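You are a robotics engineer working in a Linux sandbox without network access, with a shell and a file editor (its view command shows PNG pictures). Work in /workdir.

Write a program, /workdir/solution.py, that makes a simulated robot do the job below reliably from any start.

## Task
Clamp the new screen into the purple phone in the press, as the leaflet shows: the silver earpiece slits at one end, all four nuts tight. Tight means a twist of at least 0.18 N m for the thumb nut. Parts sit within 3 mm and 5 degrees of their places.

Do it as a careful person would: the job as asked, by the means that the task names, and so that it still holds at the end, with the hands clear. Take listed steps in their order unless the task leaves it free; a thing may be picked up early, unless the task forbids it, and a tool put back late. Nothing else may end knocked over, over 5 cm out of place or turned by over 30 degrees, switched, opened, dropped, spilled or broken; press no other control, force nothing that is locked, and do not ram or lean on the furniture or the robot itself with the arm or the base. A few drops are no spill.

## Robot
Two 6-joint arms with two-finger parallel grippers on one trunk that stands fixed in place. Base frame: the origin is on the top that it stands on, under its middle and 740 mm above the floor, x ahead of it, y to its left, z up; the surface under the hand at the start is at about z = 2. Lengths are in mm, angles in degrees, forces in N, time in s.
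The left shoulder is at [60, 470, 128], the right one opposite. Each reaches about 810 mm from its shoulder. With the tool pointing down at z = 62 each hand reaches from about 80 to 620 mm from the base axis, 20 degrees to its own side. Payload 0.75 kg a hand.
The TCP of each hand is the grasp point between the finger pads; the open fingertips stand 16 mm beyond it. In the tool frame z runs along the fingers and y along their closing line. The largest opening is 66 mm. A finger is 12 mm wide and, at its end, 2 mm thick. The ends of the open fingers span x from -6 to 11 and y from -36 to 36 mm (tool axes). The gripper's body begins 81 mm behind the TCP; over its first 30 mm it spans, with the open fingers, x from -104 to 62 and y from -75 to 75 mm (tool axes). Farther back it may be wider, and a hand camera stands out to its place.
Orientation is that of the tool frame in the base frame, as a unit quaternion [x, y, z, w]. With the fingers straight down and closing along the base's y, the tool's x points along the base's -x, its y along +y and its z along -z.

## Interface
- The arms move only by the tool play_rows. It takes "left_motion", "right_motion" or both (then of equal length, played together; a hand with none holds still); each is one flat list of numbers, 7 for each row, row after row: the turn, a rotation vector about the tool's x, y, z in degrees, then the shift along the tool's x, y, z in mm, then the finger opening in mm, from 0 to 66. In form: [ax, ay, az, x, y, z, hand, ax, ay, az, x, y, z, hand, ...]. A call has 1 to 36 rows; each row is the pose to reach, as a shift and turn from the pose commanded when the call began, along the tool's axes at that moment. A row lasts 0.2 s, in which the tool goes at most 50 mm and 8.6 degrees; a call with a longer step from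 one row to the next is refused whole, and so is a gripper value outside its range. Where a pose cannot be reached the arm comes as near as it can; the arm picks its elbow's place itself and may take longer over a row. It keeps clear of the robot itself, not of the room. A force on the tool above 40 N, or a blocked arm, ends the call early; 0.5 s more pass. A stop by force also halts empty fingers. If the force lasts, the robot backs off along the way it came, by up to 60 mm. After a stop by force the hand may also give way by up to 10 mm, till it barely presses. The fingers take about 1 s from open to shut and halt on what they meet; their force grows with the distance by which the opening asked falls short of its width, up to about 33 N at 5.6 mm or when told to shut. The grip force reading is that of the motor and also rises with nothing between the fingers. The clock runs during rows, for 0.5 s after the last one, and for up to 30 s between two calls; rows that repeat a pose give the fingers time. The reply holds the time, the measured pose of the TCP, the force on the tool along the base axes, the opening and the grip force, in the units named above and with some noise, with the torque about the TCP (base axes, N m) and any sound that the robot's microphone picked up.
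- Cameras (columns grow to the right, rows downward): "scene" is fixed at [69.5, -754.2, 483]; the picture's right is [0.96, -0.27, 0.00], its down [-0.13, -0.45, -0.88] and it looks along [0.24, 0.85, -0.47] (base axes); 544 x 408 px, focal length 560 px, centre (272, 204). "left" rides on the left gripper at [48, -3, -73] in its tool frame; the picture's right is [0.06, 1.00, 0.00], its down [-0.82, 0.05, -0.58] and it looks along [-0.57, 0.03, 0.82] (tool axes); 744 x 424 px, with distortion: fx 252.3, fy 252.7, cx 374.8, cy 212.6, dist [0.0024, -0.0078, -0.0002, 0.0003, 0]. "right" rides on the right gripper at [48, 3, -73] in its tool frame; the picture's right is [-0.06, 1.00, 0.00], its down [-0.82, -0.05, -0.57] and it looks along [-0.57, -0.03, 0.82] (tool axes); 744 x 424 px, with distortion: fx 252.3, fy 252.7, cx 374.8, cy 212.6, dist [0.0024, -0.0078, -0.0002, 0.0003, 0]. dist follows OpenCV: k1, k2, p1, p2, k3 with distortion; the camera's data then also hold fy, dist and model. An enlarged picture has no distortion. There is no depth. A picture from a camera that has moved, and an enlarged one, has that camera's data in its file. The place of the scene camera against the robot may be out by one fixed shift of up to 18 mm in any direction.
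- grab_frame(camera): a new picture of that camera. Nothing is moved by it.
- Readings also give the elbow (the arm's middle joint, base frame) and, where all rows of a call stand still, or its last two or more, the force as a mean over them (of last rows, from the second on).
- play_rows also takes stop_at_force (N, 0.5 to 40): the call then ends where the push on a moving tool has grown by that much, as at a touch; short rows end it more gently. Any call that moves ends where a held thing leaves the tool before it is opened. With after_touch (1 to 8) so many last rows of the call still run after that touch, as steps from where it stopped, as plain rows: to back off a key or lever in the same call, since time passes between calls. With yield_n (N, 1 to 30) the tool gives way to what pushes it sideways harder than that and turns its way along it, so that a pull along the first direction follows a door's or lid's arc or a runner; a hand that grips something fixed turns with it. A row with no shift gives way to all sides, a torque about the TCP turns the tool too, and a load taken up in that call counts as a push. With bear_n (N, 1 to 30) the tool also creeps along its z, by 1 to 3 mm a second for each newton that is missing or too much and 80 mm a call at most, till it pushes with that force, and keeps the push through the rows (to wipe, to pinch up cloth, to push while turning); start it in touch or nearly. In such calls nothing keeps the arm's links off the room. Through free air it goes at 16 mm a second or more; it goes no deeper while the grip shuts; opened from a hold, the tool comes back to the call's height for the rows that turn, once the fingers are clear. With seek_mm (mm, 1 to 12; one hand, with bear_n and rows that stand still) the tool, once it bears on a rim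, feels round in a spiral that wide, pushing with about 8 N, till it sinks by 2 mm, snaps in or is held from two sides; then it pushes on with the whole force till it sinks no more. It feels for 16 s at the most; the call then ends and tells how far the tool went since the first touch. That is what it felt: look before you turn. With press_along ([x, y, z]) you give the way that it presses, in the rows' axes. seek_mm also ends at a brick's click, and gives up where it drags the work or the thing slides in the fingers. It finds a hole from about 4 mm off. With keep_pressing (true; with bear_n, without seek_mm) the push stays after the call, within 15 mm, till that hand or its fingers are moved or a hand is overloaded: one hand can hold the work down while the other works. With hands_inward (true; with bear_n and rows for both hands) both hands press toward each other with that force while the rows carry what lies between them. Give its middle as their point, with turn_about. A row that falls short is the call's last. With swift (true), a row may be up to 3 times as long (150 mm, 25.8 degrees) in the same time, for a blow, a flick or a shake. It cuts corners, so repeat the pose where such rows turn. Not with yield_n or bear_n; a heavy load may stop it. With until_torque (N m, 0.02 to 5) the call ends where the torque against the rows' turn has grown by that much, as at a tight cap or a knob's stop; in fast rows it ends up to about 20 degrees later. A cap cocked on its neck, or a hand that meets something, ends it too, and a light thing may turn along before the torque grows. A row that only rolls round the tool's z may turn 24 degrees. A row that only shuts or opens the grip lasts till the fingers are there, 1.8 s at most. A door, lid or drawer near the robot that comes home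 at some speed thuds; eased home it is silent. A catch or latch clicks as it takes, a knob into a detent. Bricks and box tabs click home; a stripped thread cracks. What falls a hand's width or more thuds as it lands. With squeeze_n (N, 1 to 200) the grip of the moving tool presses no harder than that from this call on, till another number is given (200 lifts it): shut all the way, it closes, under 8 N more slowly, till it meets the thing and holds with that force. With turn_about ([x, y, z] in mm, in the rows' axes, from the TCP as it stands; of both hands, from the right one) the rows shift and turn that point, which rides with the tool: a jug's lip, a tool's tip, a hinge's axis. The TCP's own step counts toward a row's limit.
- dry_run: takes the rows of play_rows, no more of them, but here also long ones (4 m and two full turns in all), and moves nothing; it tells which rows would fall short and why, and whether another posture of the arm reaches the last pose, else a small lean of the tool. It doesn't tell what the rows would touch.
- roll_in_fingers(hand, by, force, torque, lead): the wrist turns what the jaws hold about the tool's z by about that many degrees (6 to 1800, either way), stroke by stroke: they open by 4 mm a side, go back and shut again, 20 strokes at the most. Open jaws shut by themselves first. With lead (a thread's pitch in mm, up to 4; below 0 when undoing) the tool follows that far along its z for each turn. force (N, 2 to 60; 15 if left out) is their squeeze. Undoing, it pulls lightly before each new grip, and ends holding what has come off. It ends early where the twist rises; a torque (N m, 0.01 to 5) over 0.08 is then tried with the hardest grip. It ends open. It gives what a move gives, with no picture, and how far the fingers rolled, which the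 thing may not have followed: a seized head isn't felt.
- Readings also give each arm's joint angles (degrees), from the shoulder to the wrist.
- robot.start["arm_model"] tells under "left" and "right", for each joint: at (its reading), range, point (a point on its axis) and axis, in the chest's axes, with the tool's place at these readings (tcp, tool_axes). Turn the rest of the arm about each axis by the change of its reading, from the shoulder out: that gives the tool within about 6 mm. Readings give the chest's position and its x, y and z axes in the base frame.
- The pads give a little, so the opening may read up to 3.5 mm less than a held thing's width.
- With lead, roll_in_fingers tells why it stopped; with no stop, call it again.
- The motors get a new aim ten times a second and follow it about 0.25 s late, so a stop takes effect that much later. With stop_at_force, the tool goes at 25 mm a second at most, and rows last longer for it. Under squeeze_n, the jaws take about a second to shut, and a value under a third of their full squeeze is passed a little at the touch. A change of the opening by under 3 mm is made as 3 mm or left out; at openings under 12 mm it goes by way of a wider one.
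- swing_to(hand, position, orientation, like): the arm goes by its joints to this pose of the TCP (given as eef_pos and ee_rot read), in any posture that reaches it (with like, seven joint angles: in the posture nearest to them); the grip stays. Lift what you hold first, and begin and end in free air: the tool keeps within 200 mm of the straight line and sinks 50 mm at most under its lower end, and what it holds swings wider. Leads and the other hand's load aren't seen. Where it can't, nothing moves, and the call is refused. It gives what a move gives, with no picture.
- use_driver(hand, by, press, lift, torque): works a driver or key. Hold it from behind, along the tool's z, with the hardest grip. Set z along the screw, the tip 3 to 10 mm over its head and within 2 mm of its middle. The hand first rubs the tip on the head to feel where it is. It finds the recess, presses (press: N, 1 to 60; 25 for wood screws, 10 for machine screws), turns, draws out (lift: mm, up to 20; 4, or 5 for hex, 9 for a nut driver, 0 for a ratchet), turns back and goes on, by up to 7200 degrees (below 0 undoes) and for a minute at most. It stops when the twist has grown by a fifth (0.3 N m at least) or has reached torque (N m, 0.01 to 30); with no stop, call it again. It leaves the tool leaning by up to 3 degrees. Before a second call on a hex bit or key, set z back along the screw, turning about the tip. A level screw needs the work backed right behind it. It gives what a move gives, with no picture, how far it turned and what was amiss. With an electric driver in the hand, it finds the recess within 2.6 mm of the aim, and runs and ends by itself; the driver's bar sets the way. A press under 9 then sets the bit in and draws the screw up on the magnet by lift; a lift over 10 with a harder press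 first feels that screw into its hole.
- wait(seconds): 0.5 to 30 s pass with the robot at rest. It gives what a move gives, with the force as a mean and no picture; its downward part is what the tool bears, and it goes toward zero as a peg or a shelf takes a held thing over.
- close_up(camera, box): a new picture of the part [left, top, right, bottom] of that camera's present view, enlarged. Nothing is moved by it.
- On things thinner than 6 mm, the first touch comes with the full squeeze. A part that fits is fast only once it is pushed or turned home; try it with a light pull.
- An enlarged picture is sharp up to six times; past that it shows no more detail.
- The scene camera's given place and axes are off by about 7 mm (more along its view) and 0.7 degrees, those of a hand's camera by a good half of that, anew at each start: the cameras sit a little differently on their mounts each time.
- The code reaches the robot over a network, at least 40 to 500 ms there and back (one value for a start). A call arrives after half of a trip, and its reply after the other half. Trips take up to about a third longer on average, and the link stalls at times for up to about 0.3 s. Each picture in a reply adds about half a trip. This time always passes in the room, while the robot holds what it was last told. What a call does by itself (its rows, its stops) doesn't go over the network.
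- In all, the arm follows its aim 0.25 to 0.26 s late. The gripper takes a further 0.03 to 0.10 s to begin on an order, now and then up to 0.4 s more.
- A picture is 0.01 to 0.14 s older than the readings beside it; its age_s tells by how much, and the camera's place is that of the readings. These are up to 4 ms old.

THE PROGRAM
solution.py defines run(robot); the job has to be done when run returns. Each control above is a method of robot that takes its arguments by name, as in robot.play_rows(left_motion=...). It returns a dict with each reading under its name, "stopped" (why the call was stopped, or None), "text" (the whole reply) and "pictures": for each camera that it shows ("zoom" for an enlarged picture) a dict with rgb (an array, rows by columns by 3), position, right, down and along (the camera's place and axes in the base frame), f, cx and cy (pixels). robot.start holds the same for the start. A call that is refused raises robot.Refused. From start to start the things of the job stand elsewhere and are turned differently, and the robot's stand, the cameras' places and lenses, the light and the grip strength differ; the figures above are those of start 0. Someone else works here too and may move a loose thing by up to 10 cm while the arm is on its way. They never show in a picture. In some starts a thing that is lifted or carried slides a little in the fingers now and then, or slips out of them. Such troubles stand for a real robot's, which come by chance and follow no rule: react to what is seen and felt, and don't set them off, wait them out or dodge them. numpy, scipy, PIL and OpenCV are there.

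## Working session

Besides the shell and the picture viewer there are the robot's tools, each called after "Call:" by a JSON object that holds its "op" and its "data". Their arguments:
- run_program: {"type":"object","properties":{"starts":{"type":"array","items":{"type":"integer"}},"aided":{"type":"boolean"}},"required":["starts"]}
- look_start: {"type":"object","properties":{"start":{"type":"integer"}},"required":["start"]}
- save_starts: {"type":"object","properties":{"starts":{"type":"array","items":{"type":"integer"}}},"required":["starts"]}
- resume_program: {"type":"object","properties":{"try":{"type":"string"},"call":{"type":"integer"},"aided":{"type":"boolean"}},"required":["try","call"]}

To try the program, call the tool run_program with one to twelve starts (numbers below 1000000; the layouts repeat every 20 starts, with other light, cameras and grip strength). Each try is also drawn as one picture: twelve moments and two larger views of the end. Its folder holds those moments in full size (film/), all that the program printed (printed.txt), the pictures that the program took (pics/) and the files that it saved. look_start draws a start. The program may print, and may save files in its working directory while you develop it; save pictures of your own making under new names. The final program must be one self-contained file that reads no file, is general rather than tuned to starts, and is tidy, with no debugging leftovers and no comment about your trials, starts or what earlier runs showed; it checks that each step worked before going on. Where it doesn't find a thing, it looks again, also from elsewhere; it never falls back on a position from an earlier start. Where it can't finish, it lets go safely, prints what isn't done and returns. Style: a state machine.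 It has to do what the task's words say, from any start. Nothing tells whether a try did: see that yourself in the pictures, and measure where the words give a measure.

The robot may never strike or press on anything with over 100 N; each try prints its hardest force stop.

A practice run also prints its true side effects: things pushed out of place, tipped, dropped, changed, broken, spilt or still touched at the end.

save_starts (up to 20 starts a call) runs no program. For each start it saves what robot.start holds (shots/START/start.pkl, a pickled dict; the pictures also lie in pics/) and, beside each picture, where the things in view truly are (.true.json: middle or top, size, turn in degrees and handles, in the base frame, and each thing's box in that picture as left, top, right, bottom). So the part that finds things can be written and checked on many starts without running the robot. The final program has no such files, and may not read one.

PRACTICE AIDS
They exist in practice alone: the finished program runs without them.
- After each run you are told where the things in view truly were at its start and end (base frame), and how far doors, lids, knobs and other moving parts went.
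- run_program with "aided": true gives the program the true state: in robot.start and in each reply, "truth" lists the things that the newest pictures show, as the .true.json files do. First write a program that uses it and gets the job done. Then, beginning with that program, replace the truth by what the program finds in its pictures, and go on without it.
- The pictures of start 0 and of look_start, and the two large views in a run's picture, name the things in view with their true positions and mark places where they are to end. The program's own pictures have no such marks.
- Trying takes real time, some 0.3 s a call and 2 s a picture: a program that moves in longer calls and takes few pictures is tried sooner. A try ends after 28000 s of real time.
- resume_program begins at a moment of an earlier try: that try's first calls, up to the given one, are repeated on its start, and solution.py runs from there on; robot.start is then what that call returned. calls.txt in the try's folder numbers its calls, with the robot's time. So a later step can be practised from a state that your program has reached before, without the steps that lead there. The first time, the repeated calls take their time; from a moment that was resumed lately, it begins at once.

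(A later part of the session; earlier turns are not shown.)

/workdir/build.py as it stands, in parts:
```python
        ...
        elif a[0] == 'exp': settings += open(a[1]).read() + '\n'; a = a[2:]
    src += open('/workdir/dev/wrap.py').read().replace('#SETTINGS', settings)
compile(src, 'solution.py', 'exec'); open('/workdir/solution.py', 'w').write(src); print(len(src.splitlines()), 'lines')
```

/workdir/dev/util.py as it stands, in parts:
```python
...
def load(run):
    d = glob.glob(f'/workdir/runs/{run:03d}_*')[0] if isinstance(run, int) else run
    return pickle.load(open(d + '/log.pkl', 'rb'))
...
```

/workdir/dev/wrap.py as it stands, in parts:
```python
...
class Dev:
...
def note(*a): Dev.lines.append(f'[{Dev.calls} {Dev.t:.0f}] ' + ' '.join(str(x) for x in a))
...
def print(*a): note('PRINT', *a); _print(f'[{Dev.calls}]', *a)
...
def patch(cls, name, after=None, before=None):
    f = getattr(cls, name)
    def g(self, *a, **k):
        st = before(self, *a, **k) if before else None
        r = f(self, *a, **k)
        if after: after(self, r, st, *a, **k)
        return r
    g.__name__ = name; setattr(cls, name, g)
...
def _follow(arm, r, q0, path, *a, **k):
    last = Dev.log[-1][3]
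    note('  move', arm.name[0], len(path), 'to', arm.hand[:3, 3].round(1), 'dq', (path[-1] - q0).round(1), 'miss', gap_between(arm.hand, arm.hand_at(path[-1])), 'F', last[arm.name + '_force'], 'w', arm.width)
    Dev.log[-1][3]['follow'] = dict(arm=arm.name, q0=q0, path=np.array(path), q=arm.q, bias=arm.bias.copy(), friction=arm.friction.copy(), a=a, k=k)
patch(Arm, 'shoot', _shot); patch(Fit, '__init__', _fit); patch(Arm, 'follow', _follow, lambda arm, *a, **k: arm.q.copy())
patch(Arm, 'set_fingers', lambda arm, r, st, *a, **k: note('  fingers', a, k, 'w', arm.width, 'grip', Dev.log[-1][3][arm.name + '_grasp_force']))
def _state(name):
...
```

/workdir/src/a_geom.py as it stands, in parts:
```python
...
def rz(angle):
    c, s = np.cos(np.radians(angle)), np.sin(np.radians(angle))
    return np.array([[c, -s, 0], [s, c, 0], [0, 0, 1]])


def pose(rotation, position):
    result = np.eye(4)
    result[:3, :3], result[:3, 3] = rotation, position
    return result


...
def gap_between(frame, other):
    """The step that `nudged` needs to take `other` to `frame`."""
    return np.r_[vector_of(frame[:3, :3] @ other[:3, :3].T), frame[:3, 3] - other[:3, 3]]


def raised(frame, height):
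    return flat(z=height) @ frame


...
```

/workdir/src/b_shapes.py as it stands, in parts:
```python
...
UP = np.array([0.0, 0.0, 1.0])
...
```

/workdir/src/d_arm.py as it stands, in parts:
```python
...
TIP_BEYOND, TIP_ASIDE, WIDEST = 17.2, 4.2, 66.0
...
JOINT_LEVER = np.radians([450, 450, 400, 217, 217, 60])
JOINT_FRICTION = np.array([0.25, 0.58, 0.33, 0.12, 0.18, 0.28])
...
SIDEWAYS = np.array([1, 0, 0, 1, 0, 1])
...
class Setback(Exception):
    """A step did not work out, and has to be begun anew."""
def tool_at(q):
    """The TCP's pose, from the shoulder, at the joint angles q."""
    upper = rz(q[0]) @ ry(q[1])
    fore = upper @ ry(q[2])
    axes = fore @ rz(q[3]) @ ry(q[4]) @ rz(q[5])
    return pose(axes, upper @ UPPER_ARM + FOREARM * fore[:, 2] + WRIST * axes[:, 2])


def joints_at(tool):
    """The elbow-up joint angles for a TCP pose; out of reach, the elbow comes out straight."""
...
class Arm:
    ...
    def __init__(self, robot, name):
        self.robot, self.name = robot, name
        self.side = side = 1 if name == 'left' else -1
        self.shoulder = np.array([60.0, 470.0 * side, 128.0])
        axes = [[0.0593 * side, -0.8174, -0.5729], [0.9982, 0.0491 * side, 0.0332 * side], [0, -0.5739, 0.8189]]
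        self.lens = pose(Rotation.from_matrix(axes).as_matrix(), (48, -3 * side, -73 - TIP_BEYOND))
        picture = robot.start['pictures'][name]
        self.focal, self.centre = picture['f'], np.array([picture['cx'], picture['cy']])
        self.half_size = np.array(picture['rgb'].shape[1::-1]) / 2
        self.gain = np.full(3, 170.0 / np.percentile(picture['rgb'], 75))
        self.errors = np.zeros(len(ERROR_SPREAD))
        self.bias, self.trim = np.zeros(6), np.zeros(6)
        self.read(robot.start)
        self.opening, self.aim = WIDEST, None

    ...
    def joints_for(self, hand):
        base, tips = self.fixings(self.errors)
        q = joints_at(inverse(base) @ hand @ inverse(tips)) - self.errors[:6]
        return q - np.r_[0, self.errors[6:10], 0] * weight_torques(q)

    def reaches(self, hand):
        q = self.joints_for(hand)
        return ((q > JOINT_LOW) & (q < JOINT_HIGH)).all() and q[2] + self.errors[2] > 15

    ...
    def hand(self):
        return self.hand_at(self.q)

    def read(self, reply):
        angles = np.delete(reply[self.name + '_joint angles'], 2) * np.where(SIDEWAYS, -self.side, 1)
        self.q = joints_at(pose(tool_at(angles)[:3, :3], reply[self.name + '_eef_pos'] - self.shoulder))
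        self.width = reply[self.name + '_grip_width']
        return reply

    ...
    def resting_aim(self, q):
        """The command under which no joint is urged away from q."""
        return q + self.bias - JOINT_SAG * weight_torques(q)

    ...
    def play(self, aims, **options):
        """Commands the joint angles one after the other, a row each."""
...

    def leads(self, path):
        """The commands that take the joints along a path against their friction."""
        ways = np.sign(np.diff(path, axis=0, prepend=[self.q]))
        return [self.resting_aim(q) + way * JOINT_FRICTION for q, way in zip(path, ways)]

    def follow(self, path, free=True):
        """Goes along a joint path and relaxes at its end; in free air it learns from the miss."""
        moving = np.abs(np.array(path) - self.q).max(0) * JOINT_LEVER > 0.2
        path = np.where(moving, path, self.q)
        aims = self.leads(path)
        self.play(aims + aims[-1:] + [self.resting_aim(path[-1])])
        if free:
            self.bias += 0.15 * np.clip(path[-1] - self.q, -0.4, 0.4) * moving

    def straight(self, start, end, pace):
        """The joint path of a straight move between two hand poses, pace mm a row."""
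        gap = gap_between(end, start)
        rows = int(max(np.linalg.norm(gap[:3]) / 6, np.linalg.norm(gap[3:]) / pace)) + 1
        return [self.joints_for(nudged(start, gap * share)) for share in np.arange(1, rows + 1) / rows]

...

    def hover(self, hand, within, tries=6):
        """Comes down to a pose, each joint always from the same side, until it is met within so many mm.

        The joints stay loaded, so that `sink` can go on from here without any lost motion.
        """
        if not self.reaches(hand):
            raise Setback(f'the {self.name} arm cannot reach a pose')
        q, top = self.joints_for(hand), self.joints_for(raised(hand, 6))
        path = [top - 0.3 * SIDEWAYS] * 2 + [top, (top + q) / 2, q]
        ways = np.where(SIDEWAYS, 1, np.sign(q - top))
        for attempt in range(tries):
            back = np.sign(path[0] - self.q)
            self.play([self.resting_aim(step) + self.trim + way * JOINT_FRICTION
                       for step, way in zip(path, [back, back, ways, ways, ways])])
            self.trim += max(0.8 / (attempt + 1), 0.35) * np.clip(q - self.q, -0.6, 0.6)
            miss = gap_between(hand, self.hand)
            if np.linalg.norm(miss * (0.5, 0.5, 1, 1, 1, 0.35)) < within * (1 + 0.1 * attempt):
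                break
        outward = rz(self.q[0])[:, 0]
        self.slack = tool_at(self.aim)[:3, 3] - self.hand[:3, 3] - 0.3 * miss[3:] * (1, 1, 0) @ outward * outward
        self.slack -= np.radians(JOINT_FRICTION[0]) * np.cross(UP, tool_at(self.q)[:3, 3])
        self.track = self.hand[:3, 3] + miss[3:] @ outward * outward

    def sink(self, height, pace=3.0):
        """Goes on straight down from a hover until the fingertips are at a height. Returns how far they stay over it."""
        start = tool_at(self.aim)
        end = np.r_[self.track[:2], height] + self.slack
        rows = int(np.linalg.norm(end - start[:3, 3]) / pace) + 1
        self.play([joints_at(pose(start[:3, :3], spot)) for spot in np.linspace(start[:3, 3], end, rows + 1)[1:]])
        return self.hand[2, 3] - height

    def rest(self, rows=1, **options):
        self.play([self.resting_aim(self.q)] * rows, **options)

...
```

```bash
cd /workdir && python3 - <<'EOF'
p='src/d_arm.py'; s=open(p).read()
a=s.index("    def leads(self"); b=s.index("    def straight(self")
s=s[:a]+'''    def follow(self, path, free=True):
        """Leads the joints along a path against their friction; in free air it learns from the miss."""
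        moving = np.abs(np.array(path) - self.q).max(0) * JOINT_LEVER > 0.2
        path = np.where(moving, path, self.q)
        ways = np.sign(np.diff(path, axis=0, prepend=[self.q]))
        aims = [self.resting_aim(q) + way * JOINT_FRICTION for q, way in zip(path, ways)]
        self.play(aims + aims[-1:] + [self.resting_aim(path[-1])])
        if free:
            self.bias += 0.15 * np.clip(path[-1] - self.q, -0.4, 0.4) * moving

'''+s[b:]
a=s.index("    def hover(self"); b=s.index("    def rest(self")
s=s[:a]+'''    def hover(self, hand, within, tries=6):
        """Comes down to a pose, each joint always from the same side, until it is met within so many mm.

        The joints stay loaded, so that `sink` can go on from here without any lost motion.
        """
        if not self.reaches(hand):
            raise Setback(f'the {self.name} arm cannot reach a pose')
        q, top = self.joints_for(hand), self.joints_for(raised(hand, 6))
        ways = np.sign(q - top + 0.03 * SIDEWAYS)[[5, 1, 2, 3, 4, 5]]
        path = [top - 0.3 * ways * SIDEWAYS] * 2 + [top, (top + q) / 2, q]
        for attempt in range(tries):
            back = np.sign(path[0] - self.q)
            self.play([self.resting_aim(step) + self.trim + way * JOINT_FRICTION
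                       for step, way in zip(path, [back, back, ways, ways, ways])])
            self.trim += max(0.8 / (attempt + 1), 0.35) * np.clip(q - self.q, -0.6, 0.6)
            miss = gap_between(hand, self.hand)
            if np.linalg.norm(miss * (0.5, 0.5, 1, 1, 1, 0.25)) < within * (1 + 0.1 * attempt):
                break
        outward, spot = rz(q[0])[:, 0], tool_at(q)[:3, 3]
        amends = 0.6 * (miss[3:] @ outward * outward + miss[5] * UP)
        easing = np.radians(ways[0] * JOINT_FRICTION[0]) * np.cross(UP, spot)
        self.slack = tool_at(self.aim)[:3, 3] - spot + amends - easing

    def sink(self, hand, pace=3.0):
        """Goes on from a hover to a pose under it, by a pure shift. Returns how far the hand stays over it."""
        start, end = tool_at(self.aim), tool_at(self.joints_for(hand))[:3, 3] + self.slack
        rows = int(np.linalg.norm(end - start[:3, 3]) / pace) + 1
        self.play([joints_at(pose(start[:3, :3], spot)) for spot in np.linspace(start[:3, 3], end, rows + 1)[1:]])
        return self.hand[2, 3] - hand[2, 3]

'''+s[b:]
s=s.replace("self.opening, self.aim = WIDEST, None","self.opening, self.aim, self.slack = WIDEST, None, np.zeros(3)")
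open(p,'w').write(s)

p='dev/wrap.py'; s=open(p).read()
s=s.replace("bias=arm.bias.copy(), friction=arm.friction.copy(), a=a, k=k)","bias=arm.bias.copy(), a=a, k=k)")
s=s.replace("patch(Arm, 'set_fingers'","""def _hover(arm, r, c0, hand, *a, **k):
    note('  hover', Dev.calls - c0, 'miss', gap_between(arm.hand, hand), 'trim', arm.trim + arm.bias, 'F', Dev.log[-1][3][arm.name + '_force'])
    Dev.log[-1][3]['hover'] = dict(arm=arm.name, hand=hand, aim=arm.aim, q=arm.q, ways=np.sign(arm.joints_for(hand) - arm.joints_for(raised(hand, 6)) + 0.03 * SIDEWAYS)[[5, 1, 2, 3, 4, 5]])
patch(Arm, 'hover', _hover, lambda arm, *a, **k: Dev.calls)
patch(Arm, 'sink', lambda arm, r, st, hand, *a, **k: note('  sink z', round(hand[2, 3], 1), 'miss', gap_between(arm.hand, hand), 'F', Dev.log[-1][3][arm.name + '_force'], 'w', arm.width))
patch(Arm, 'set_fingers'""")
open(p,'w').write(s)
EOF
python3 - <<'EOF'
import pickle
D=pickle.load(open('/workdir/runs/008_start0/dev.pkl','rb')); print(list(D['cps']))
EOF
grep -n "STATE\|fingers\|PRINT" /workdir/runs/008_start0/notes.txt; sed -n '/STATE approach/,$p' /workdir/runs/008_start0/notes.txt | cut -c1-200 | head -60
```

```text
[(0, 'prepare'), (8, 'measure_arms'), (42, 'survey'), (77, 'choose'), (77, 'approach'), (83, 'grasp'), (88, 'bring'), (89, 'align'), (103, 'insert'), (105, 'release'), (107, 'inspect'), (109, 'choose'), (109, 'end')]
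1:[0 0] STATE prepare
7:[5 10]   fingers (40,) {} w 39.9 grip 0.1
10:[7 12]   fingers (40,) {} w 39.9 grip 0.0
12:[8 12] STATE measure_arms
76:[42 99] STATE survey
150:[77 140] STATE choose
151:[77 140] STATE approach corner stop left place 0 cost 0.7 lean 0 hand yaw -89
164:[83 152] STATE grasp
172:[87 158]   fingers (0,) {'squeeze_n': 20} w 26.4 grip 19.3
175:[88 160] STATE bring
178:[89 164] STATE align
207:[103 178] STATE insert
212:[105 182] STATE release
214:[106 183]   fingers (35,) {} w 35.4 grip 0.0
217:[107 185] STATE inspect
222:[109 185] PRINT corner stop is in [ 0.01 -0.06 -0.03  0.35 -0.33  0.03]
223:[109 185] STATE choose
[77 140] STATE approach corner stop left place 0 cost 0.7 lean 0 hand yaw -89
[78 144] ODD play_rows {"right joints allow a turn about the tool's z of": [180.0, -170.0]}
[78 144]   move r 10 to [ 360.2 -469.9  235.5] dq [-39.1 -18.7  19.9   0.1  -1.3   0. ] miss [ 0.   -0.   -0.08  0.19  0.14 -2.51] F [3.6, 0.5, 1.2] w 13.8
[79 148] ODD play_rows {"left joints allow a turn about the tool's z of": [170.0, -170.0]}
[79 148]   move l 14 to [266.5 236.8  50.8] dq [-48.8   9.9  25.2  -0.4 -35.9  -0.1] miss [ 0.34  0.67  0.38 -0.81  2.92 -2.65] F [-1.7, -0.2, -0.2] w 38.7
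[80 148] ODD close_up {'3.28 times; it has an f, cx and cy of its own': ''}
[80 148]   locate corner stop q1.00 n95 [271.97 238.23   1.81] gap [-0.03 -0.07 -0.01 -0.24  0.12 -0.67] tilt 0.1
[81 150] ODD play_rows {"left joints allow a turn about the tool's z of": [170.0, -170.0]}
[81 150]   move l 5 to [265.4 236.   16.3] dq [-0.5  3.9  2.7  0.3 -7.3 -0.2] miss [ 0.4   0.07 -0.37 -1.6   1.99 -1.52] F [1.8, -1.9, -0.2] w 38.7
[82 150] ODD close_up {'3.92 times; it has an f, cx and cy of its own': ''}
[82 150]   locate corner stop q0.99 n94 [272.39 237.78   1.84] gap [ 0.07 -0.22  0.04  0.42 -0.45  0.02] tilt 0.2
[83 152] ODD play_rows {"left joints allow a turn about the tool's z of": [170.0, -170.0]}
[83 152]   move l 2 to [266.5 234.4   4.2] dq [ 0.1  1.8  0.4 -0.2 -2.5 -0.1] miss [-0.12 -0.03 -0.4  -0.94  0.84 -0.65] F [2.3, -2.0, -0.9] w 38.7
[83 152] STATE grasp
[84 154] ODD play_rows {"left joints allow a turn about the tool's z of": [170.0, -170.0]}
[84 154]   move l 1 to [266.5 235.    4.2] dq [-0.   0.2 -0.4  0.1  0.3 -0.5] miss [ 0.14 -0.05  0.12 -0.97  1.43 -0.6 ] F [0.0, 0.8, -1.4] w 38.7
[85 155] ODD play_rows {"left joints allow a turn about the tool's z of": [170.0, -170.0]}
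[85 155]   move l 1 to [266.2 234.    3.3] dq [ 0.1  0.1 -0.3 -0.2  0.1  0.3] miss [ 0.18  0.32  0.22 -1.31  0.46 -1.5 ] F [0.4, -1.6, -2.1] w 38.7
[86 156] ODD play_rows {"left joints allow a turn about the tool's z of": [170.0, -170.0]}
[86 156]   move l 1 to [268.2 232.1   5.6] dq [ 0.  -0.2 -0.1  0.2 -0.1  0.1] miss [-0.31 -0.21  0.01  0.73 -1.43  0.8 ] F [2.0, -3.1, -0.3] w 38.7
[87 158] ODD play_rows {"left joints allow a turn about the tool's z of": [170.0, -170.0]}
[87 158]   fingers (0,) {'squeeze_n': 20} w 26.4 grip 19.3
[88 160] ODD play_rows {"left joints allow a turn about the tool's z of": [170.0, -170.0]}
[88 160]   move l 4 to [268.2 233.   25.6] dq [ 0.  -2.6 -1.4  0.   4.  -0. ] miss [-0.02 -0.03 -0.23 -0.38  0.82  0.02] F [-1.2, 1.2, -0.2] w 26.4
[88 160] STATE bring
[89 164] ODD play_rows {"left joints allow a turn about the tool's z of": [140.0, -200.0]}
[89 164]   move l 13 to [278.7 104.8  57.6] dq [-10.4  15.3 -28.7  -0.   13.8  29.2] miss [-0.48 -0.21 -0.4   0.5  -0.51  2.56] F [0.0, -0.9, -0.4] w 26.4
[89 164] STATE align
[90 164] ODD close_up {'3.86 times; it has an f, cx and cy of its own': ''}
[90 164]   locate corner stop q0.88 n65 [284.38 106.63  54.07] gap [ 0.45 -0.31  0.24 -0.03  2.06 -0.85] tilt 0.4
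[91 164] ODD grab_frame {'taken': ''}
[91 164]   press q0.90 n170 [-0.11  0.   -0.01  0.03  0.21  0.07] sd [0.09 0.12 0.08 0.08 0.09 0.12]
[92 166] ODD play_rows {"left joints allow a turn about the tool's z of": [140.0, -200.0]}
[92 166]   move l 2 to [277.3 103.6  39. ] dq [ 0.2  1.8  1.2 -0.5 -2.9  0.3] miss [ 0.05  0.02  0.05 -0.97  0.02  0.18] F [0.5, 0.6, -0.9] w 26.4
[93 167] ODD play_rows {"left joints allow a turn about the tool's z of": [140.0, -200.0]}
[93 167]   move l 1 to [278.8 102.2  38.6] dq [ 0.1  0.1 -0.1 -0.  -0.1  0.2] miss [-0.19 -0.22 -0.04  0.48 -1.36 -0.26] F [0.5, -2.0, 0.7] w 26.4
[94 168] ODD play_rows {"left joints allow a turn about the tool's z of": [140.0, -200.0]}
[94 168]   move l 1 to [277.6 104.5  38.2] dq [ 0.1 -0.1  0.1 -0.1  0.3  0.1] miss [ 0.21  0.03 -0.03 -0.67  0.98 -0.57] F [-1.0, 2.1, -1.2] w 26.4
[95 170] ODD play_rows {"left joints allow a turn about the tool's z of": [140.0, -200.0]}
[95 170]   move l 1 to [278.8 103.9  38.8] dq [ 0.1  0.  -0.2 -0.1 -0.1  0.1] miss [-0.03  0.11  0.21  0.45  0.31 -0.02] F [-0.1, 1.0, -1.5] w 26.4
[96 170] ODD close_up {'3.82 times; it has an f, cx and cy of its own': ''}
[96 170]   locate corner stop q0.96 n71 [284.52 105.94  34.86] gap [-0.04  0.05 -0.   -0.02  0.01  0.01] tilt 0.4
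[97 170] ODD grab_frame {'taken': ''}
[97 170]   press q0.83 n145 [-0.11 -0.   -0.01  0.06  0.33 -0.03] sd [0.08 0.1  0.08 0.07 0.08 0.09]
[98 171] ODD play_rows {"left joints allow a turn about the tool's z of": [140.0, -200.0]}
[98 171]   move l 1 to [278.  104.5  34. ] dq [-0.2  0.5  0.4  0.4 -0.9 -0.1] miss [ 0.09  0.02 -0.06 -0.34  0.87  0.33] F [-1.7, 2.8, -1.3] w 26.4
[99 173] ODD play_rows {"left joints allow a turn about the tool's z of": [140.0, -200.0]}
[99 173]   move l 1 to [278.3 104.5  33.6] dq [-0.   0.1 -0.1 -0.  -0.1 -0.1] miss [ 0.09  0.02 -0.06 -0.05  0.87 -0.07] F [-1.9, 4.0, -1.7] w 26.4
[100 174] ODD play_rows {"left joints allow a turn about the tool's z of": [140.0, -200.0]}
[100 174]   move l 1 to [279.5 103.4  34. ] dq [-0.   0.1 -0.1 -0.  -0.  -0.1] miss [ 0.09  0.02 -0.05  1.15 -0.32  0.32] F [-0.1, -0.3, -0.5] w 26.4
[101 176] ODD play_rows {"left joints allow a turn about the tool's z of": [140.0, -200.0]}
[101 176]   move l 1 to [279.3 103.2  33.1] dq [-0.1 -0.2  0.3 -0.  -0.3 -0.1] miss [ 0.01 -0.06 -0.14  0.97 -0.44 -0.59] F [1.9, -3.5, -1.7] w 26.4
[102 177] ODD play_rows {"left joints allow a turn about the tool's z of": [140.0, -200.0]}
[102 177]   move l 1 to [278.2 104.6  34.8] dq [-0.1 -0.2  0.2 -0.1  0.  -0.2] miss [-0.15 -0.22 -0.15 -0.19  0.97  1.09] F [0.0, -0.4, -1.7] w 26.4
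[103 178] ODD play_rows {"left joints allow a turn about the tool's z of": [140.0, -200.0]}
[103 178]   move l 1 to [278.6 103.7  33.5] dq [ 0.   0.4 -0.4 -0.1  0.3 -0.1] miss [ 0.01 -0.06 -0.14  0.28  0.05 -0.19] F [1.0, -1.6, -0.6] w 26.4
[103 178] STATE insert
[104 180] ODD play_rows {"left joints allow a turn about the tool's z of": [140.0, -200.0]}
[104 180]   move l 3 to [279.2 103.6  29.3] dq [-0.   0.6  0.5 -0.1 -1.1 -0.1] miss [-0.16 -0.2  -0.17  0.88 -0.09  2.58] F [0.8, -0.7, 2.6] w 26.4
[105 182] ODD play_rows {"left joints allow a turn about the tool's z of": [140.0, -200.0]}
```

```bash
cd /workdir && ls && wc -l src/*.py dev/*.py && cat src/a_geom.py src/d_arm.py
```

```text
build.py
dev
exp
pics
runs
shots
solution.py
src
start0
tmp
    96 src/a_geom.py
    86 src/b_shapes.py
   191 src/c_vision.py
   267 src/d_arm.py
   152 src/e_parts.py
   176 src/f_bench.py
    97 src/g_plan.py
   212 src/h_job.py
    45 dev/base0.py
    82 dev/base1.py
   121 dev/fitdev.py
    55 dev/lib.py
    12 dev/t_arm.py
    16 dev/t_base.py
    38 dev/t_cal1.py
    50 dev/t_cal2.py
    66 dev/t_cal3.py
    13 dev/t_cal4.py
    27 dev/t_col.py
    22 dev/t_db.py
    24 dev/t_fing.py
    17 dev/t_fing2.py
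    38 dev/t_fing3.py
    30 dev/t_fk.py
    19 dev/t_fric.py
    15 dev/t_obst.py
    30 dev/t_obst2.py
    44 dev/t_parts.py
    34 dev/t_parts2.py
    25 dev/t_parts3.py
    29 dev/t_plan.py
     6 dev/t_press0.py
    32 dev/t_press1.py
    14 dev/t_press2.py
    21 dev/t_press3.py
    13 dev/t_press4.py
    11 dev/t_read.py
     5 dev/t_rec.py
     7 dev/t_servo.py
    11 dev/t_servo2.py
    16 dev/t_servo3.py
    22 dev/t_station.py
    20 dev/t_survey.py
    21 dev/util.py
    88 dev/wrap.py
  2416 total
"""Clamps a new screen into a phone in a screen press, with two arms and their hand cameras.

Lengths are in mm and angles in degrees. A pose is a 4 x 4 matrix. The world frame is the robot's
base frame; a part's frame lies in the middle of its underside (for a corner stop, under its hole).
"""
import itertools

import cv2
import numpy as np
from scipy.spatial.transform import Rotation


# ---------------------------------------------------------------------------------------------
# Geometry
# ---------------------------------------------------------------------------------------------

def rx(angle):
    c, s = np.cos(np.radians(angle)), np.sin(np.radians(angle))
    return np.array([[1, 0, 0], [0, c, -s], [0, s, c]])


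def ry(angle):
    c, s = np.cos(np.radians(angle)), np.sin(np.radians(angle))
    return np.array([[c, 0, s], [0, 1, 0], [-s, 0, c]])


def rz(angle):
    c, s = np.cos(np.radians(angle)), np.sin(np.radians(angle))
    return np.array([[c, -s, 0], [s, c, 0], [0, 0, 1]])


def pose(rotation, position):
    result = np.eye(4)
    result[:3, :3], result[:3, 3] = rotation, position
    return result


def flat(x=0.0, y=0.0, z=0.0, yaw=0.0):
    return pose(rz(yaw), (x, y, z))


def inverse(frame):
    return pose(frame[:3, :3].T, -frame[:3, :3].T @ frame[:3, 3])


def apply(frame, points):
    return np.asarray(points) @ frame[:3, :3].T + frame[:3, 3]


def turn_of(vector):
    return cv2.Rodrigues(np.radians(np.asarray(vector, float)))[0]


def vector_of(rotation):
    return Rotation.from_matrix(rotation).as_rotvec(degrees=True)


def nudged(frame, step):
    """The frame turned about its own origin by step[:3] and shifted by step[3:], in outer axes."""
    return pose(turn_of(step[:3]) @ frame[:3, :3], frame[:3, 3] + step[3:])


def gap_between(frame, other):
    """The step that `nudged` needs to take `other` to `frame`."""
    return np.r_[vector_of(frame[:3, :3] @ other[:3, :3].T), frame[:3, 3] - other[:3, 3]]


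def raised(frame, height):
    return flat(z=height) @ frame


def yaw_of(frame):
    return np.degrees(np.arctan2(frame[1, 0] - frame[0, 1], frame[0, 0] + frame[1, 1]))


def tilt_of(frame):
    return np.degrees(np.arccos(np.clip(frame[2, 2], -1, 1)))


def levelled(frame):
    return flat(*frame[:3, 3], yaw_of(frame))


def wrapped(angle, period=360.0):
    return (angle + period / 2) % period - period / 2


def unit(vectors):
    return vectors / (np.linalg.norm(vectors, axis=-1, keepdims=True) + 1e-12)


def hand_down(position, yaw, lean=0.0):
    """Tool pose with the fingers down and the camera looking toward yaw; lean tips the fingers that way."""
    return pose(rz(yaw) @ ry(180 - lean), position)


# ---------------------------------------------------------------------------------------------
# The arms. A hand's frame has the tool's axes and lies on the roll axis, level with the fingertips.
# ---------------------------------------------------------------------------------------------

UPPER_ARM, FOREARM, WRIST = np.array([59.5, 0.0, 300.0]), 300.0, 199.75
TIP_BEYOND, TIP_ASIDE, WIDEST = 17.2, 4.2, 66.0
JOINT_LOW, JOINT_HIGH = np.array([-120, -90, 20, -80, 12, -172]), np.array([120, 66, 172, 80, 122, 172])
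JOINT_LEVER = np.radians([450, 450, 400, 217, 217, 60])
JOINT_FRICTION = np.array([0.25, 0.58, 0.33, 0.12, 0.18, 0.28])
JOINT_SAG = np.array([0, 0.165, 0.11, 1.0, 1.0, 0])
SIDEWAYS = np.array([1, 0, 0, 1, 0, 1])

# What the readings miss: joint offsets, bending under weight, the hand's turn and shift, the base's tilt.
ERROR_SPREAD = np.r_[1.2, 1.2, 1.2, 2.5, 2.5, 2.5, 0.1, 0.1, 0.3, 0.3, 0.4, 0.4, 0.4, 1.2, 1.2, 1.2, 0.3, 0.3]


class Setback(Exception):
    """A step did not work out, and has to be begun anew."""


def tool_at(q):
    """The TCP's pose, from the shoulder, at the joint angles q."""
    upper = rz(q[0]) @ ry(q[1])
    fore = upper @ ry(q[2])
    axes = fore @ rz(q[3]) @ ry(q[4]) @ rz(q[5])
    return pose(axes, upper @ UPPER_ARM + FOREARM * fore[:, 2] + WRIST * axes[:, 2])


def joints_at(tool):
    """The elbow-up joint angles for a TCP pose; out of reach, the elbow comes out straight."""
    wrist, upper = tool[:3, 3] - WRIST * tool[:3, 2], np.linalg.norm(UPPER_ARM)
    bend = np.arccos(np.clip((wrist @ wrist - upper ** 2 - FOREARM ** 2) / (2 * upper * FOREARM), -1, 1))
    crank = np.arctan2(UPPER_ARM[0], UPPER_ARM[2])
    rise = np.arctan2(np.hypot(*wrist[:2]), wrist[2]) - np.arctan2(np.sin(bend), upper / FOREARM + np.cos(bend))
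    q = np.degrees([np.arctan2(wrist[1], wrist[0]), rise - crank, bend + crank])
    rest = (rz(q[0]) @ ry(q[1] + q[2])).T @ tool[:3, :3]
    pitch = np.arccos(np.clip(rest[2, 2], -1, 1))
    return np.r_[q, np.degrees([np.arctan2(rest[1, 2], rest[0, 2]), pitch, np.arctan2(rest[2, 1], -rest[2, 0])])]


def weight_torques(q):
    """The torque in N m that the arm's weight puts on each joint."""
    (s1, sf, s3, s4), (c1, cf, c3, c4) = (f(np.radians([q[1], q[1] + q[2], q[3], q[4]])) for f in (np.sin, np.cos))
    elbow = 3.44 * sf + 0.7 * (cf * c3 * s4 + sf * c4)
    return np.array([0, 0.94 * c1 + 5.85 * s1 + elbow, elbow, -0.7 * sf * s3 * s4, 0.7 * (sf * c3 * c4 + cf * s4), 0])


def finger_edges(gap):
    """The fingers' edges that the hand's own camera sees, in the hand's frame."""
    shape, faces = Shape(), (-UP, -UP)
    for side in (1, -1):
        def spot(x, y, z=0.0):
            return np.array([TIP_ASIDE + x, side * (gap / 2 + y), z])
        shape.edge(spot(4.2, -0.065), spot(-4.2, -0.065), faces, 0.8)
        shape.edge(spot(-5.5, 0, -1.5), spot(-17.33, 3.31, -34), faces, 2.0)
        shape.edge(spot(5.23, 2.28, -1.5), spot(9.35, 12.95, -24), faces, 1.5)
    return shape


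class Arm:
    """One arm with its gripper and camera, moved by what is known of its errors and its joints' friction."""

    def __init__(self, robot, name):
        self.robot, self.name = robot, name
        self.side = side = 1 if name == 'left' else -1
        self.shoulder = np.array([60.0, 470.0 * side, 128.0])
        axes = [[0.0593 * side, -0.8174, -0.5729], [0.9982, 0.0491 * side, 0.0332 * side], [0, -0.5739, 0.8189]]
        self.lens = pose(Rotation.from_matrix(axes).as_matrix(), (48, -3 * side, -73 - TIP_BEYOND))
        picture = robot.start['pictures'][name]
        self.focal, self.centre = picture['f'], np.array([picture['cx'], picture['cy']])
        self.half_size = np.array(picture['rgb'].shape[1::-1]) / 2
        self.gain = np.full(3, 170.0 / np.percentile(picture['rgb'], 75))
        self.errors = np.zeros(len(ERROR_SPREAD))
        self.bias, self.trim = np.zeros(6), np.zeros(6)
        self.read(robot.start)
        self.opening, self.aim, self.slack = WIDEST, None, np.zeros(3)

    # The model

    def fixings(self, errors):
        base = pose(turn_of((*errors[16:18], 0)), self.shoulder)
        return base, pose(turn_of(errors[10:13]), errors[13:16] + TIP_BEYOND * UP)

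    def hand_at(self, q, errors=None):
        errors = self.errors if errors is None else errors
        base, tips = self.fixings(errors)
        return base @ tool_at(q + errors[:6] + np.r_[0, errors[6:10], 0] * weight_torques(q)) @ tips

    def joints_for(self, hand):
        base, tips = self.fixings(self.errors)
        q = joints_at(inverse(base) @ hand @ inverse(tips)) - self.errors[:6]
        return q - np.r_[0, self.errors[6:10], 0] * weight_torques(q)

    def reaches(self, hand):
        q = self.joints_for(hand)
        return ((q > JOINT_LOW) & (q < JOINT_HIGH)).all() and q[2] + self.errors[2] > 15

    @property
    def hand(self):
        return self.hand_at(self.q)

    def read(self, reply):
        angles = np.delete(reply[self.name + '_joint angles'], 2) * np.where(SIDEWAYS, -self.side, 1)
        self.q = joints_at(pose(tool_at(angles)[:3, :3], reply[self.name + '_eef_pos'] - self.shoulder))
        self.width = reply[self.name + '_grip_width']
        return reply

    # Moves

    def resting_aim(self, q):
        """The command under which no joint is urged away from q."""
        return q + self.bias - JOINT_SAG * weight_torques(q)

    def take_aim(self):
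        """Commands the present pose anew, so that the pose which rows start from is known."""
        aim = self.resting_aim(self.q)
        tool = flat(*self.shoulder) @ tool_at(aim)
        turn = Rotation.from_matrix(tool[:3, :3]).as_quat()
        self.read(self.robot.swing_to(hand=self.name, position=tool[:3, 3].tolist(), orientation=turn.tolist()))
        self.aim = aim

    def play(self, aims, **options):
        """Commands the joint angles one after the other, a row each."""
        if self.aim is None:
            self.take_aim()
        steps = [self.aim]
        for aim in aims:
            leap = np.abs(gap_between(tool_at(aim), tool_at(steps[-1])))
            parts = int(max(np.linalg.norm(leap[:3]) / 8, np.linalg.norm(leap[3:]) / 46)) + 1
            steps += list(np.linspace(steps[-1], aim, parts + 1)[1:])
        for first in range(1, len(steps), 36):
            shifts = [inverse(tool_at(self.aim)) @ tool_at(aim) for aim in steps[first:first + 36]]
            rows = np.concatenate([np.r_[vector_of(shift[:3, :3]), shift[:3, 3], self.opening] for shift in shifts])
            reply = self.read(self.robot.play_rows(**{self.name + '_motion': rows.tolist()}, **options))
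            self.aim = steps[first + len(shifts) - 1]
            if reply['stopped']:
                self.aim = None
                raise Setback(f'the {self.name} arm was stopped: {reply["stopped"]}')

    def follow(self, path, free=True):
        """Leads the joints along a path against their friction; in free air it learns from the miss."""
        moving = np.abs(np.array(path) - self.q).max(0) * JOINT_LEVER > 0.2
        path = np.where(moving, path, self.q)
        ways = np.sign(np.diff(path, axis=0, prepend=[self.q]))
        aims = [self.resting_aim(q) + way * JOINT_FRICTION for q, way in zip(path, ways)]
        self.play(aims + aims[-1:] + [self.resting_aim(path[-1])])
        if free:
            self.bias += 0.15 * np.clip(path[-1] - self.q, -0.4, 0.4) * moving

    def straight(self, start, end, pace):
        """The joint path of a straight move between two hand poses, pace mm a row."""
        gap = gap_between(end, start)
        rows = int(max(np.linalg.norm(gap[:3]) / 6, np.linalg.norm(gap[3:]) / pace)) + 1
        return [self.joints_for(nudged(start, gap * share)) for share in np.arange(1, rows + 1) / rows]

    def move(self, hand, pace=15.0, free=True):
        if not self.reaches(hand):
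            raise Setback(f'the {self.name} arm cannot reach a pose')
        self.follow(self.straight(self.hand, hand, pace), free)

    def hover(self, hand, within, tries=6):
        """Comes down to a pose, each joint always from the same side, until it is met within so many mm.

        The joints stay loaded, so that `sink` can go on from here without any lost motion.
        """
        if not self.reaches(hand):
            raise Setback(f'the {self.name} arm cannot reach a pose')
        q, top = self.joints_for(hand), self.joints_for(raised(hand, 6))
        ways = np.sign(q - top + 0.03 * SIDEWAYS)[[5, 1, 2, 3, 4, 5]]
        path = [top - 0.3 * ways * SIDEWAYS] * 2 + [top, (top + q) / 2, q]
        for attempt in range(tries):
            back = np.sign(path[0] - self.q)
            self.play([self.resting_aim(step) + self.trim + way * JOINT_FRICTION
                       for step, way in zip(path, [back, back, ways, ways, ways])])
            self.trim += max(0.8 / (attempt + 1), 0.35) * np.clip(q - self.q, -0.6, 0.6)
            miss = gap_between(hand, self.hand)
            if np.linalg.norm(miss * (0.5, 0.5, 1, 1, 1, 0.25)) < within * (1 + 0.1 * attempt):
                break
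        outward, spot = rz(q[0])[:, 0], tool_at(q)[:3, 3]
        amends = 0.6 * (miss[3:] @ outward * outward + miss[5] * UP)
        easing = np.radians(ways[0] * JOINT_FRICTION[0]) * np.cross(UP, spot)
        self.slack = tool_at(self.aim)[:3, 3] - spot + amends - easing

    def sink(self, hand, pace=3.0):
        """Goes on from a hover to a pose under it, by a pure shift. Returns how far the hand stays over it."""
        start, end = tool_at(self.aim), tool_at(self.joints_for(hand))[:3, 3] + self.slack
        rows = int(np.linalg.norm(end - start[:3, 3]) / pace) + 1
        self.play([joints_at(pose(start[:3, :3], spot)) for spot in np.linspace(start[:3, 3], end, rows + 1)[1:]])
        return self.hand[2, 3] - hand[2, 3]

    def rest(self, rows=1, **options):
        self.play([self.resting_aim(self.q)] * rows, **options)

    def set_fingers(self, opening, **options):
        self.opening = min(opening, WIDEST)
        self.rest(**options)

    # Pictures

    def shoot(self, points=None, gap=None):
        """A picture from the hand's camera, enlarged round some points if given; gap is that of the fingers."""
        if points is None:
            picture = self.robot.grab_frame(camera=self.name)['pictures'][self.name]
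        else:
            local = apply(inverse(self.hand @ self.lens), points)
            pixels = self.focal * local[:, :2] / np.maximum(local[:, 2:], 20) + self.centre
            low, high = (np.clip(end, 0, 2 * self.half_size) for end in (pixels.min(0), pixels.max(0)))
            half = np.clip(max((high - low) / 2 / self.half_size), 1 / 5, 0.99) * self.half_size
            middle = np.clip((low + high) / 2, half, 2 * self.half_size - half)
            box = np.r_[middle - half, middle + half].clip(0).tolist()
            picture = self.robot.close_up(camera=self.name, box=box)['pictures']['zoom']
        shot = Shot(picture, self.gain, self.hand @ self.lens)
        if gap != 0:
            self.mask_fingers(shot, self.width if gap is None else gap)
        return shot

    def mask_fingers(self, shot, gap):
        outline = np.array([(6, -0.8, 1), (-6, -0.8, 1), (-20.6, 3.2, -40), (13.3, 21.4, -40), (13.3, 50, -40), (6, 2.4, 1)])
        for side in (1, -1):
            corners = apply(self.hand, (outline + (TIP_ASIDE, gap / 2, 0)) * (1, side, 1))
            near, far, inner, knee, wide, outer = shot.pixels(corners)
            down, out = 12 * (inner - far), 12 * (wide - knee)
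            shot.mask([near, far, far + down, knee + out + down, knee + out, knee, outer])

    def find_fingers(self):
        """Finds where the camera truly sits against the fingertips. Returns whether they were seen well."""
        shape = finger_edges(self.width)
        shot = self.shoot(apply(self.hand, [(0, y, z) for y in (-45, 45) for z in (-20, 20)]), gap=0)
        shot.camera = pose(rx(180), (0, 0, 0)) @ self.lens
        guesses = [pose(rx(180), shot.camera[:3, 2] * depth) for depth in np.arange(-24, 25, 1.5)]
        fits = [Fit([shot], shape, guess, (0.1, 0.1, 0.1, 9, 9, 9))
                for _, guess in match(shot, shape, guesses, 14, 0.5)[:4]]
        best = max(fits, key=lambda fit: fit.count)
        if best.quality > 0.6:
            self.lens = flat(*-(rx(180) @ best.frame[:3, 3])) @ self.lens
        return best.quality > 0.6


def calibrate(arms, sightings, press):
    """Solves for the arms' errors and the press's pose, so that all sightings of the press agree.

    A sighting is (arm, joint angles, the press's pose in the camera's frame, weights of its six misfits).
    """
    count = len(ERROR_SPREAD)

    def unpack(values):
        errors = {arm.name: values[3 + k * count:3 + (k + 1) * count] for k, arm in enumerate(arms)}
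        return flat(*values[:2], press[2, 3], values[2]), errors

    def misfits(values):
        guess, errors = unpack(values)
        return np.concatenate([weights @ gap_between(arm.hand_at(q, errors[arm.name]) @ arm.lens @ seen, guess)
                               for arm, q, seen, weights in sightings])

    values = np.concatenate([[*press[:2, 3], yaw_of(press)]] + [arm.errors for arm in arms])
    prior = np.r_[np.zeros(3), np.tile(ERROR_SPREAD, len(arms)) ** -2]
    for sweep in range(4):
        misfit = misfits(values)
        slopes = np.array([misfits(values + 1e-4 * step) - misfit for step in np.eye(len(values))]).T / 1e-4
        size = np.linalg.norm(misfit.reshape(-1, 6), axis=1)
        trust = np.repeat(1 / (1 + (size / 4) ** 2 * (sweep > 1)), 6)
        normal = slopes.T @ (trust[:, None] * slopes) + np.diag(prior)
        values = values - np.linalg.solve(normal, slopes.T @ (trust * misfit) + prior * values)
    press, errors = unpack(values)
    for arm in arms:
        arm.errors = errors[arm.name]
    return press
```

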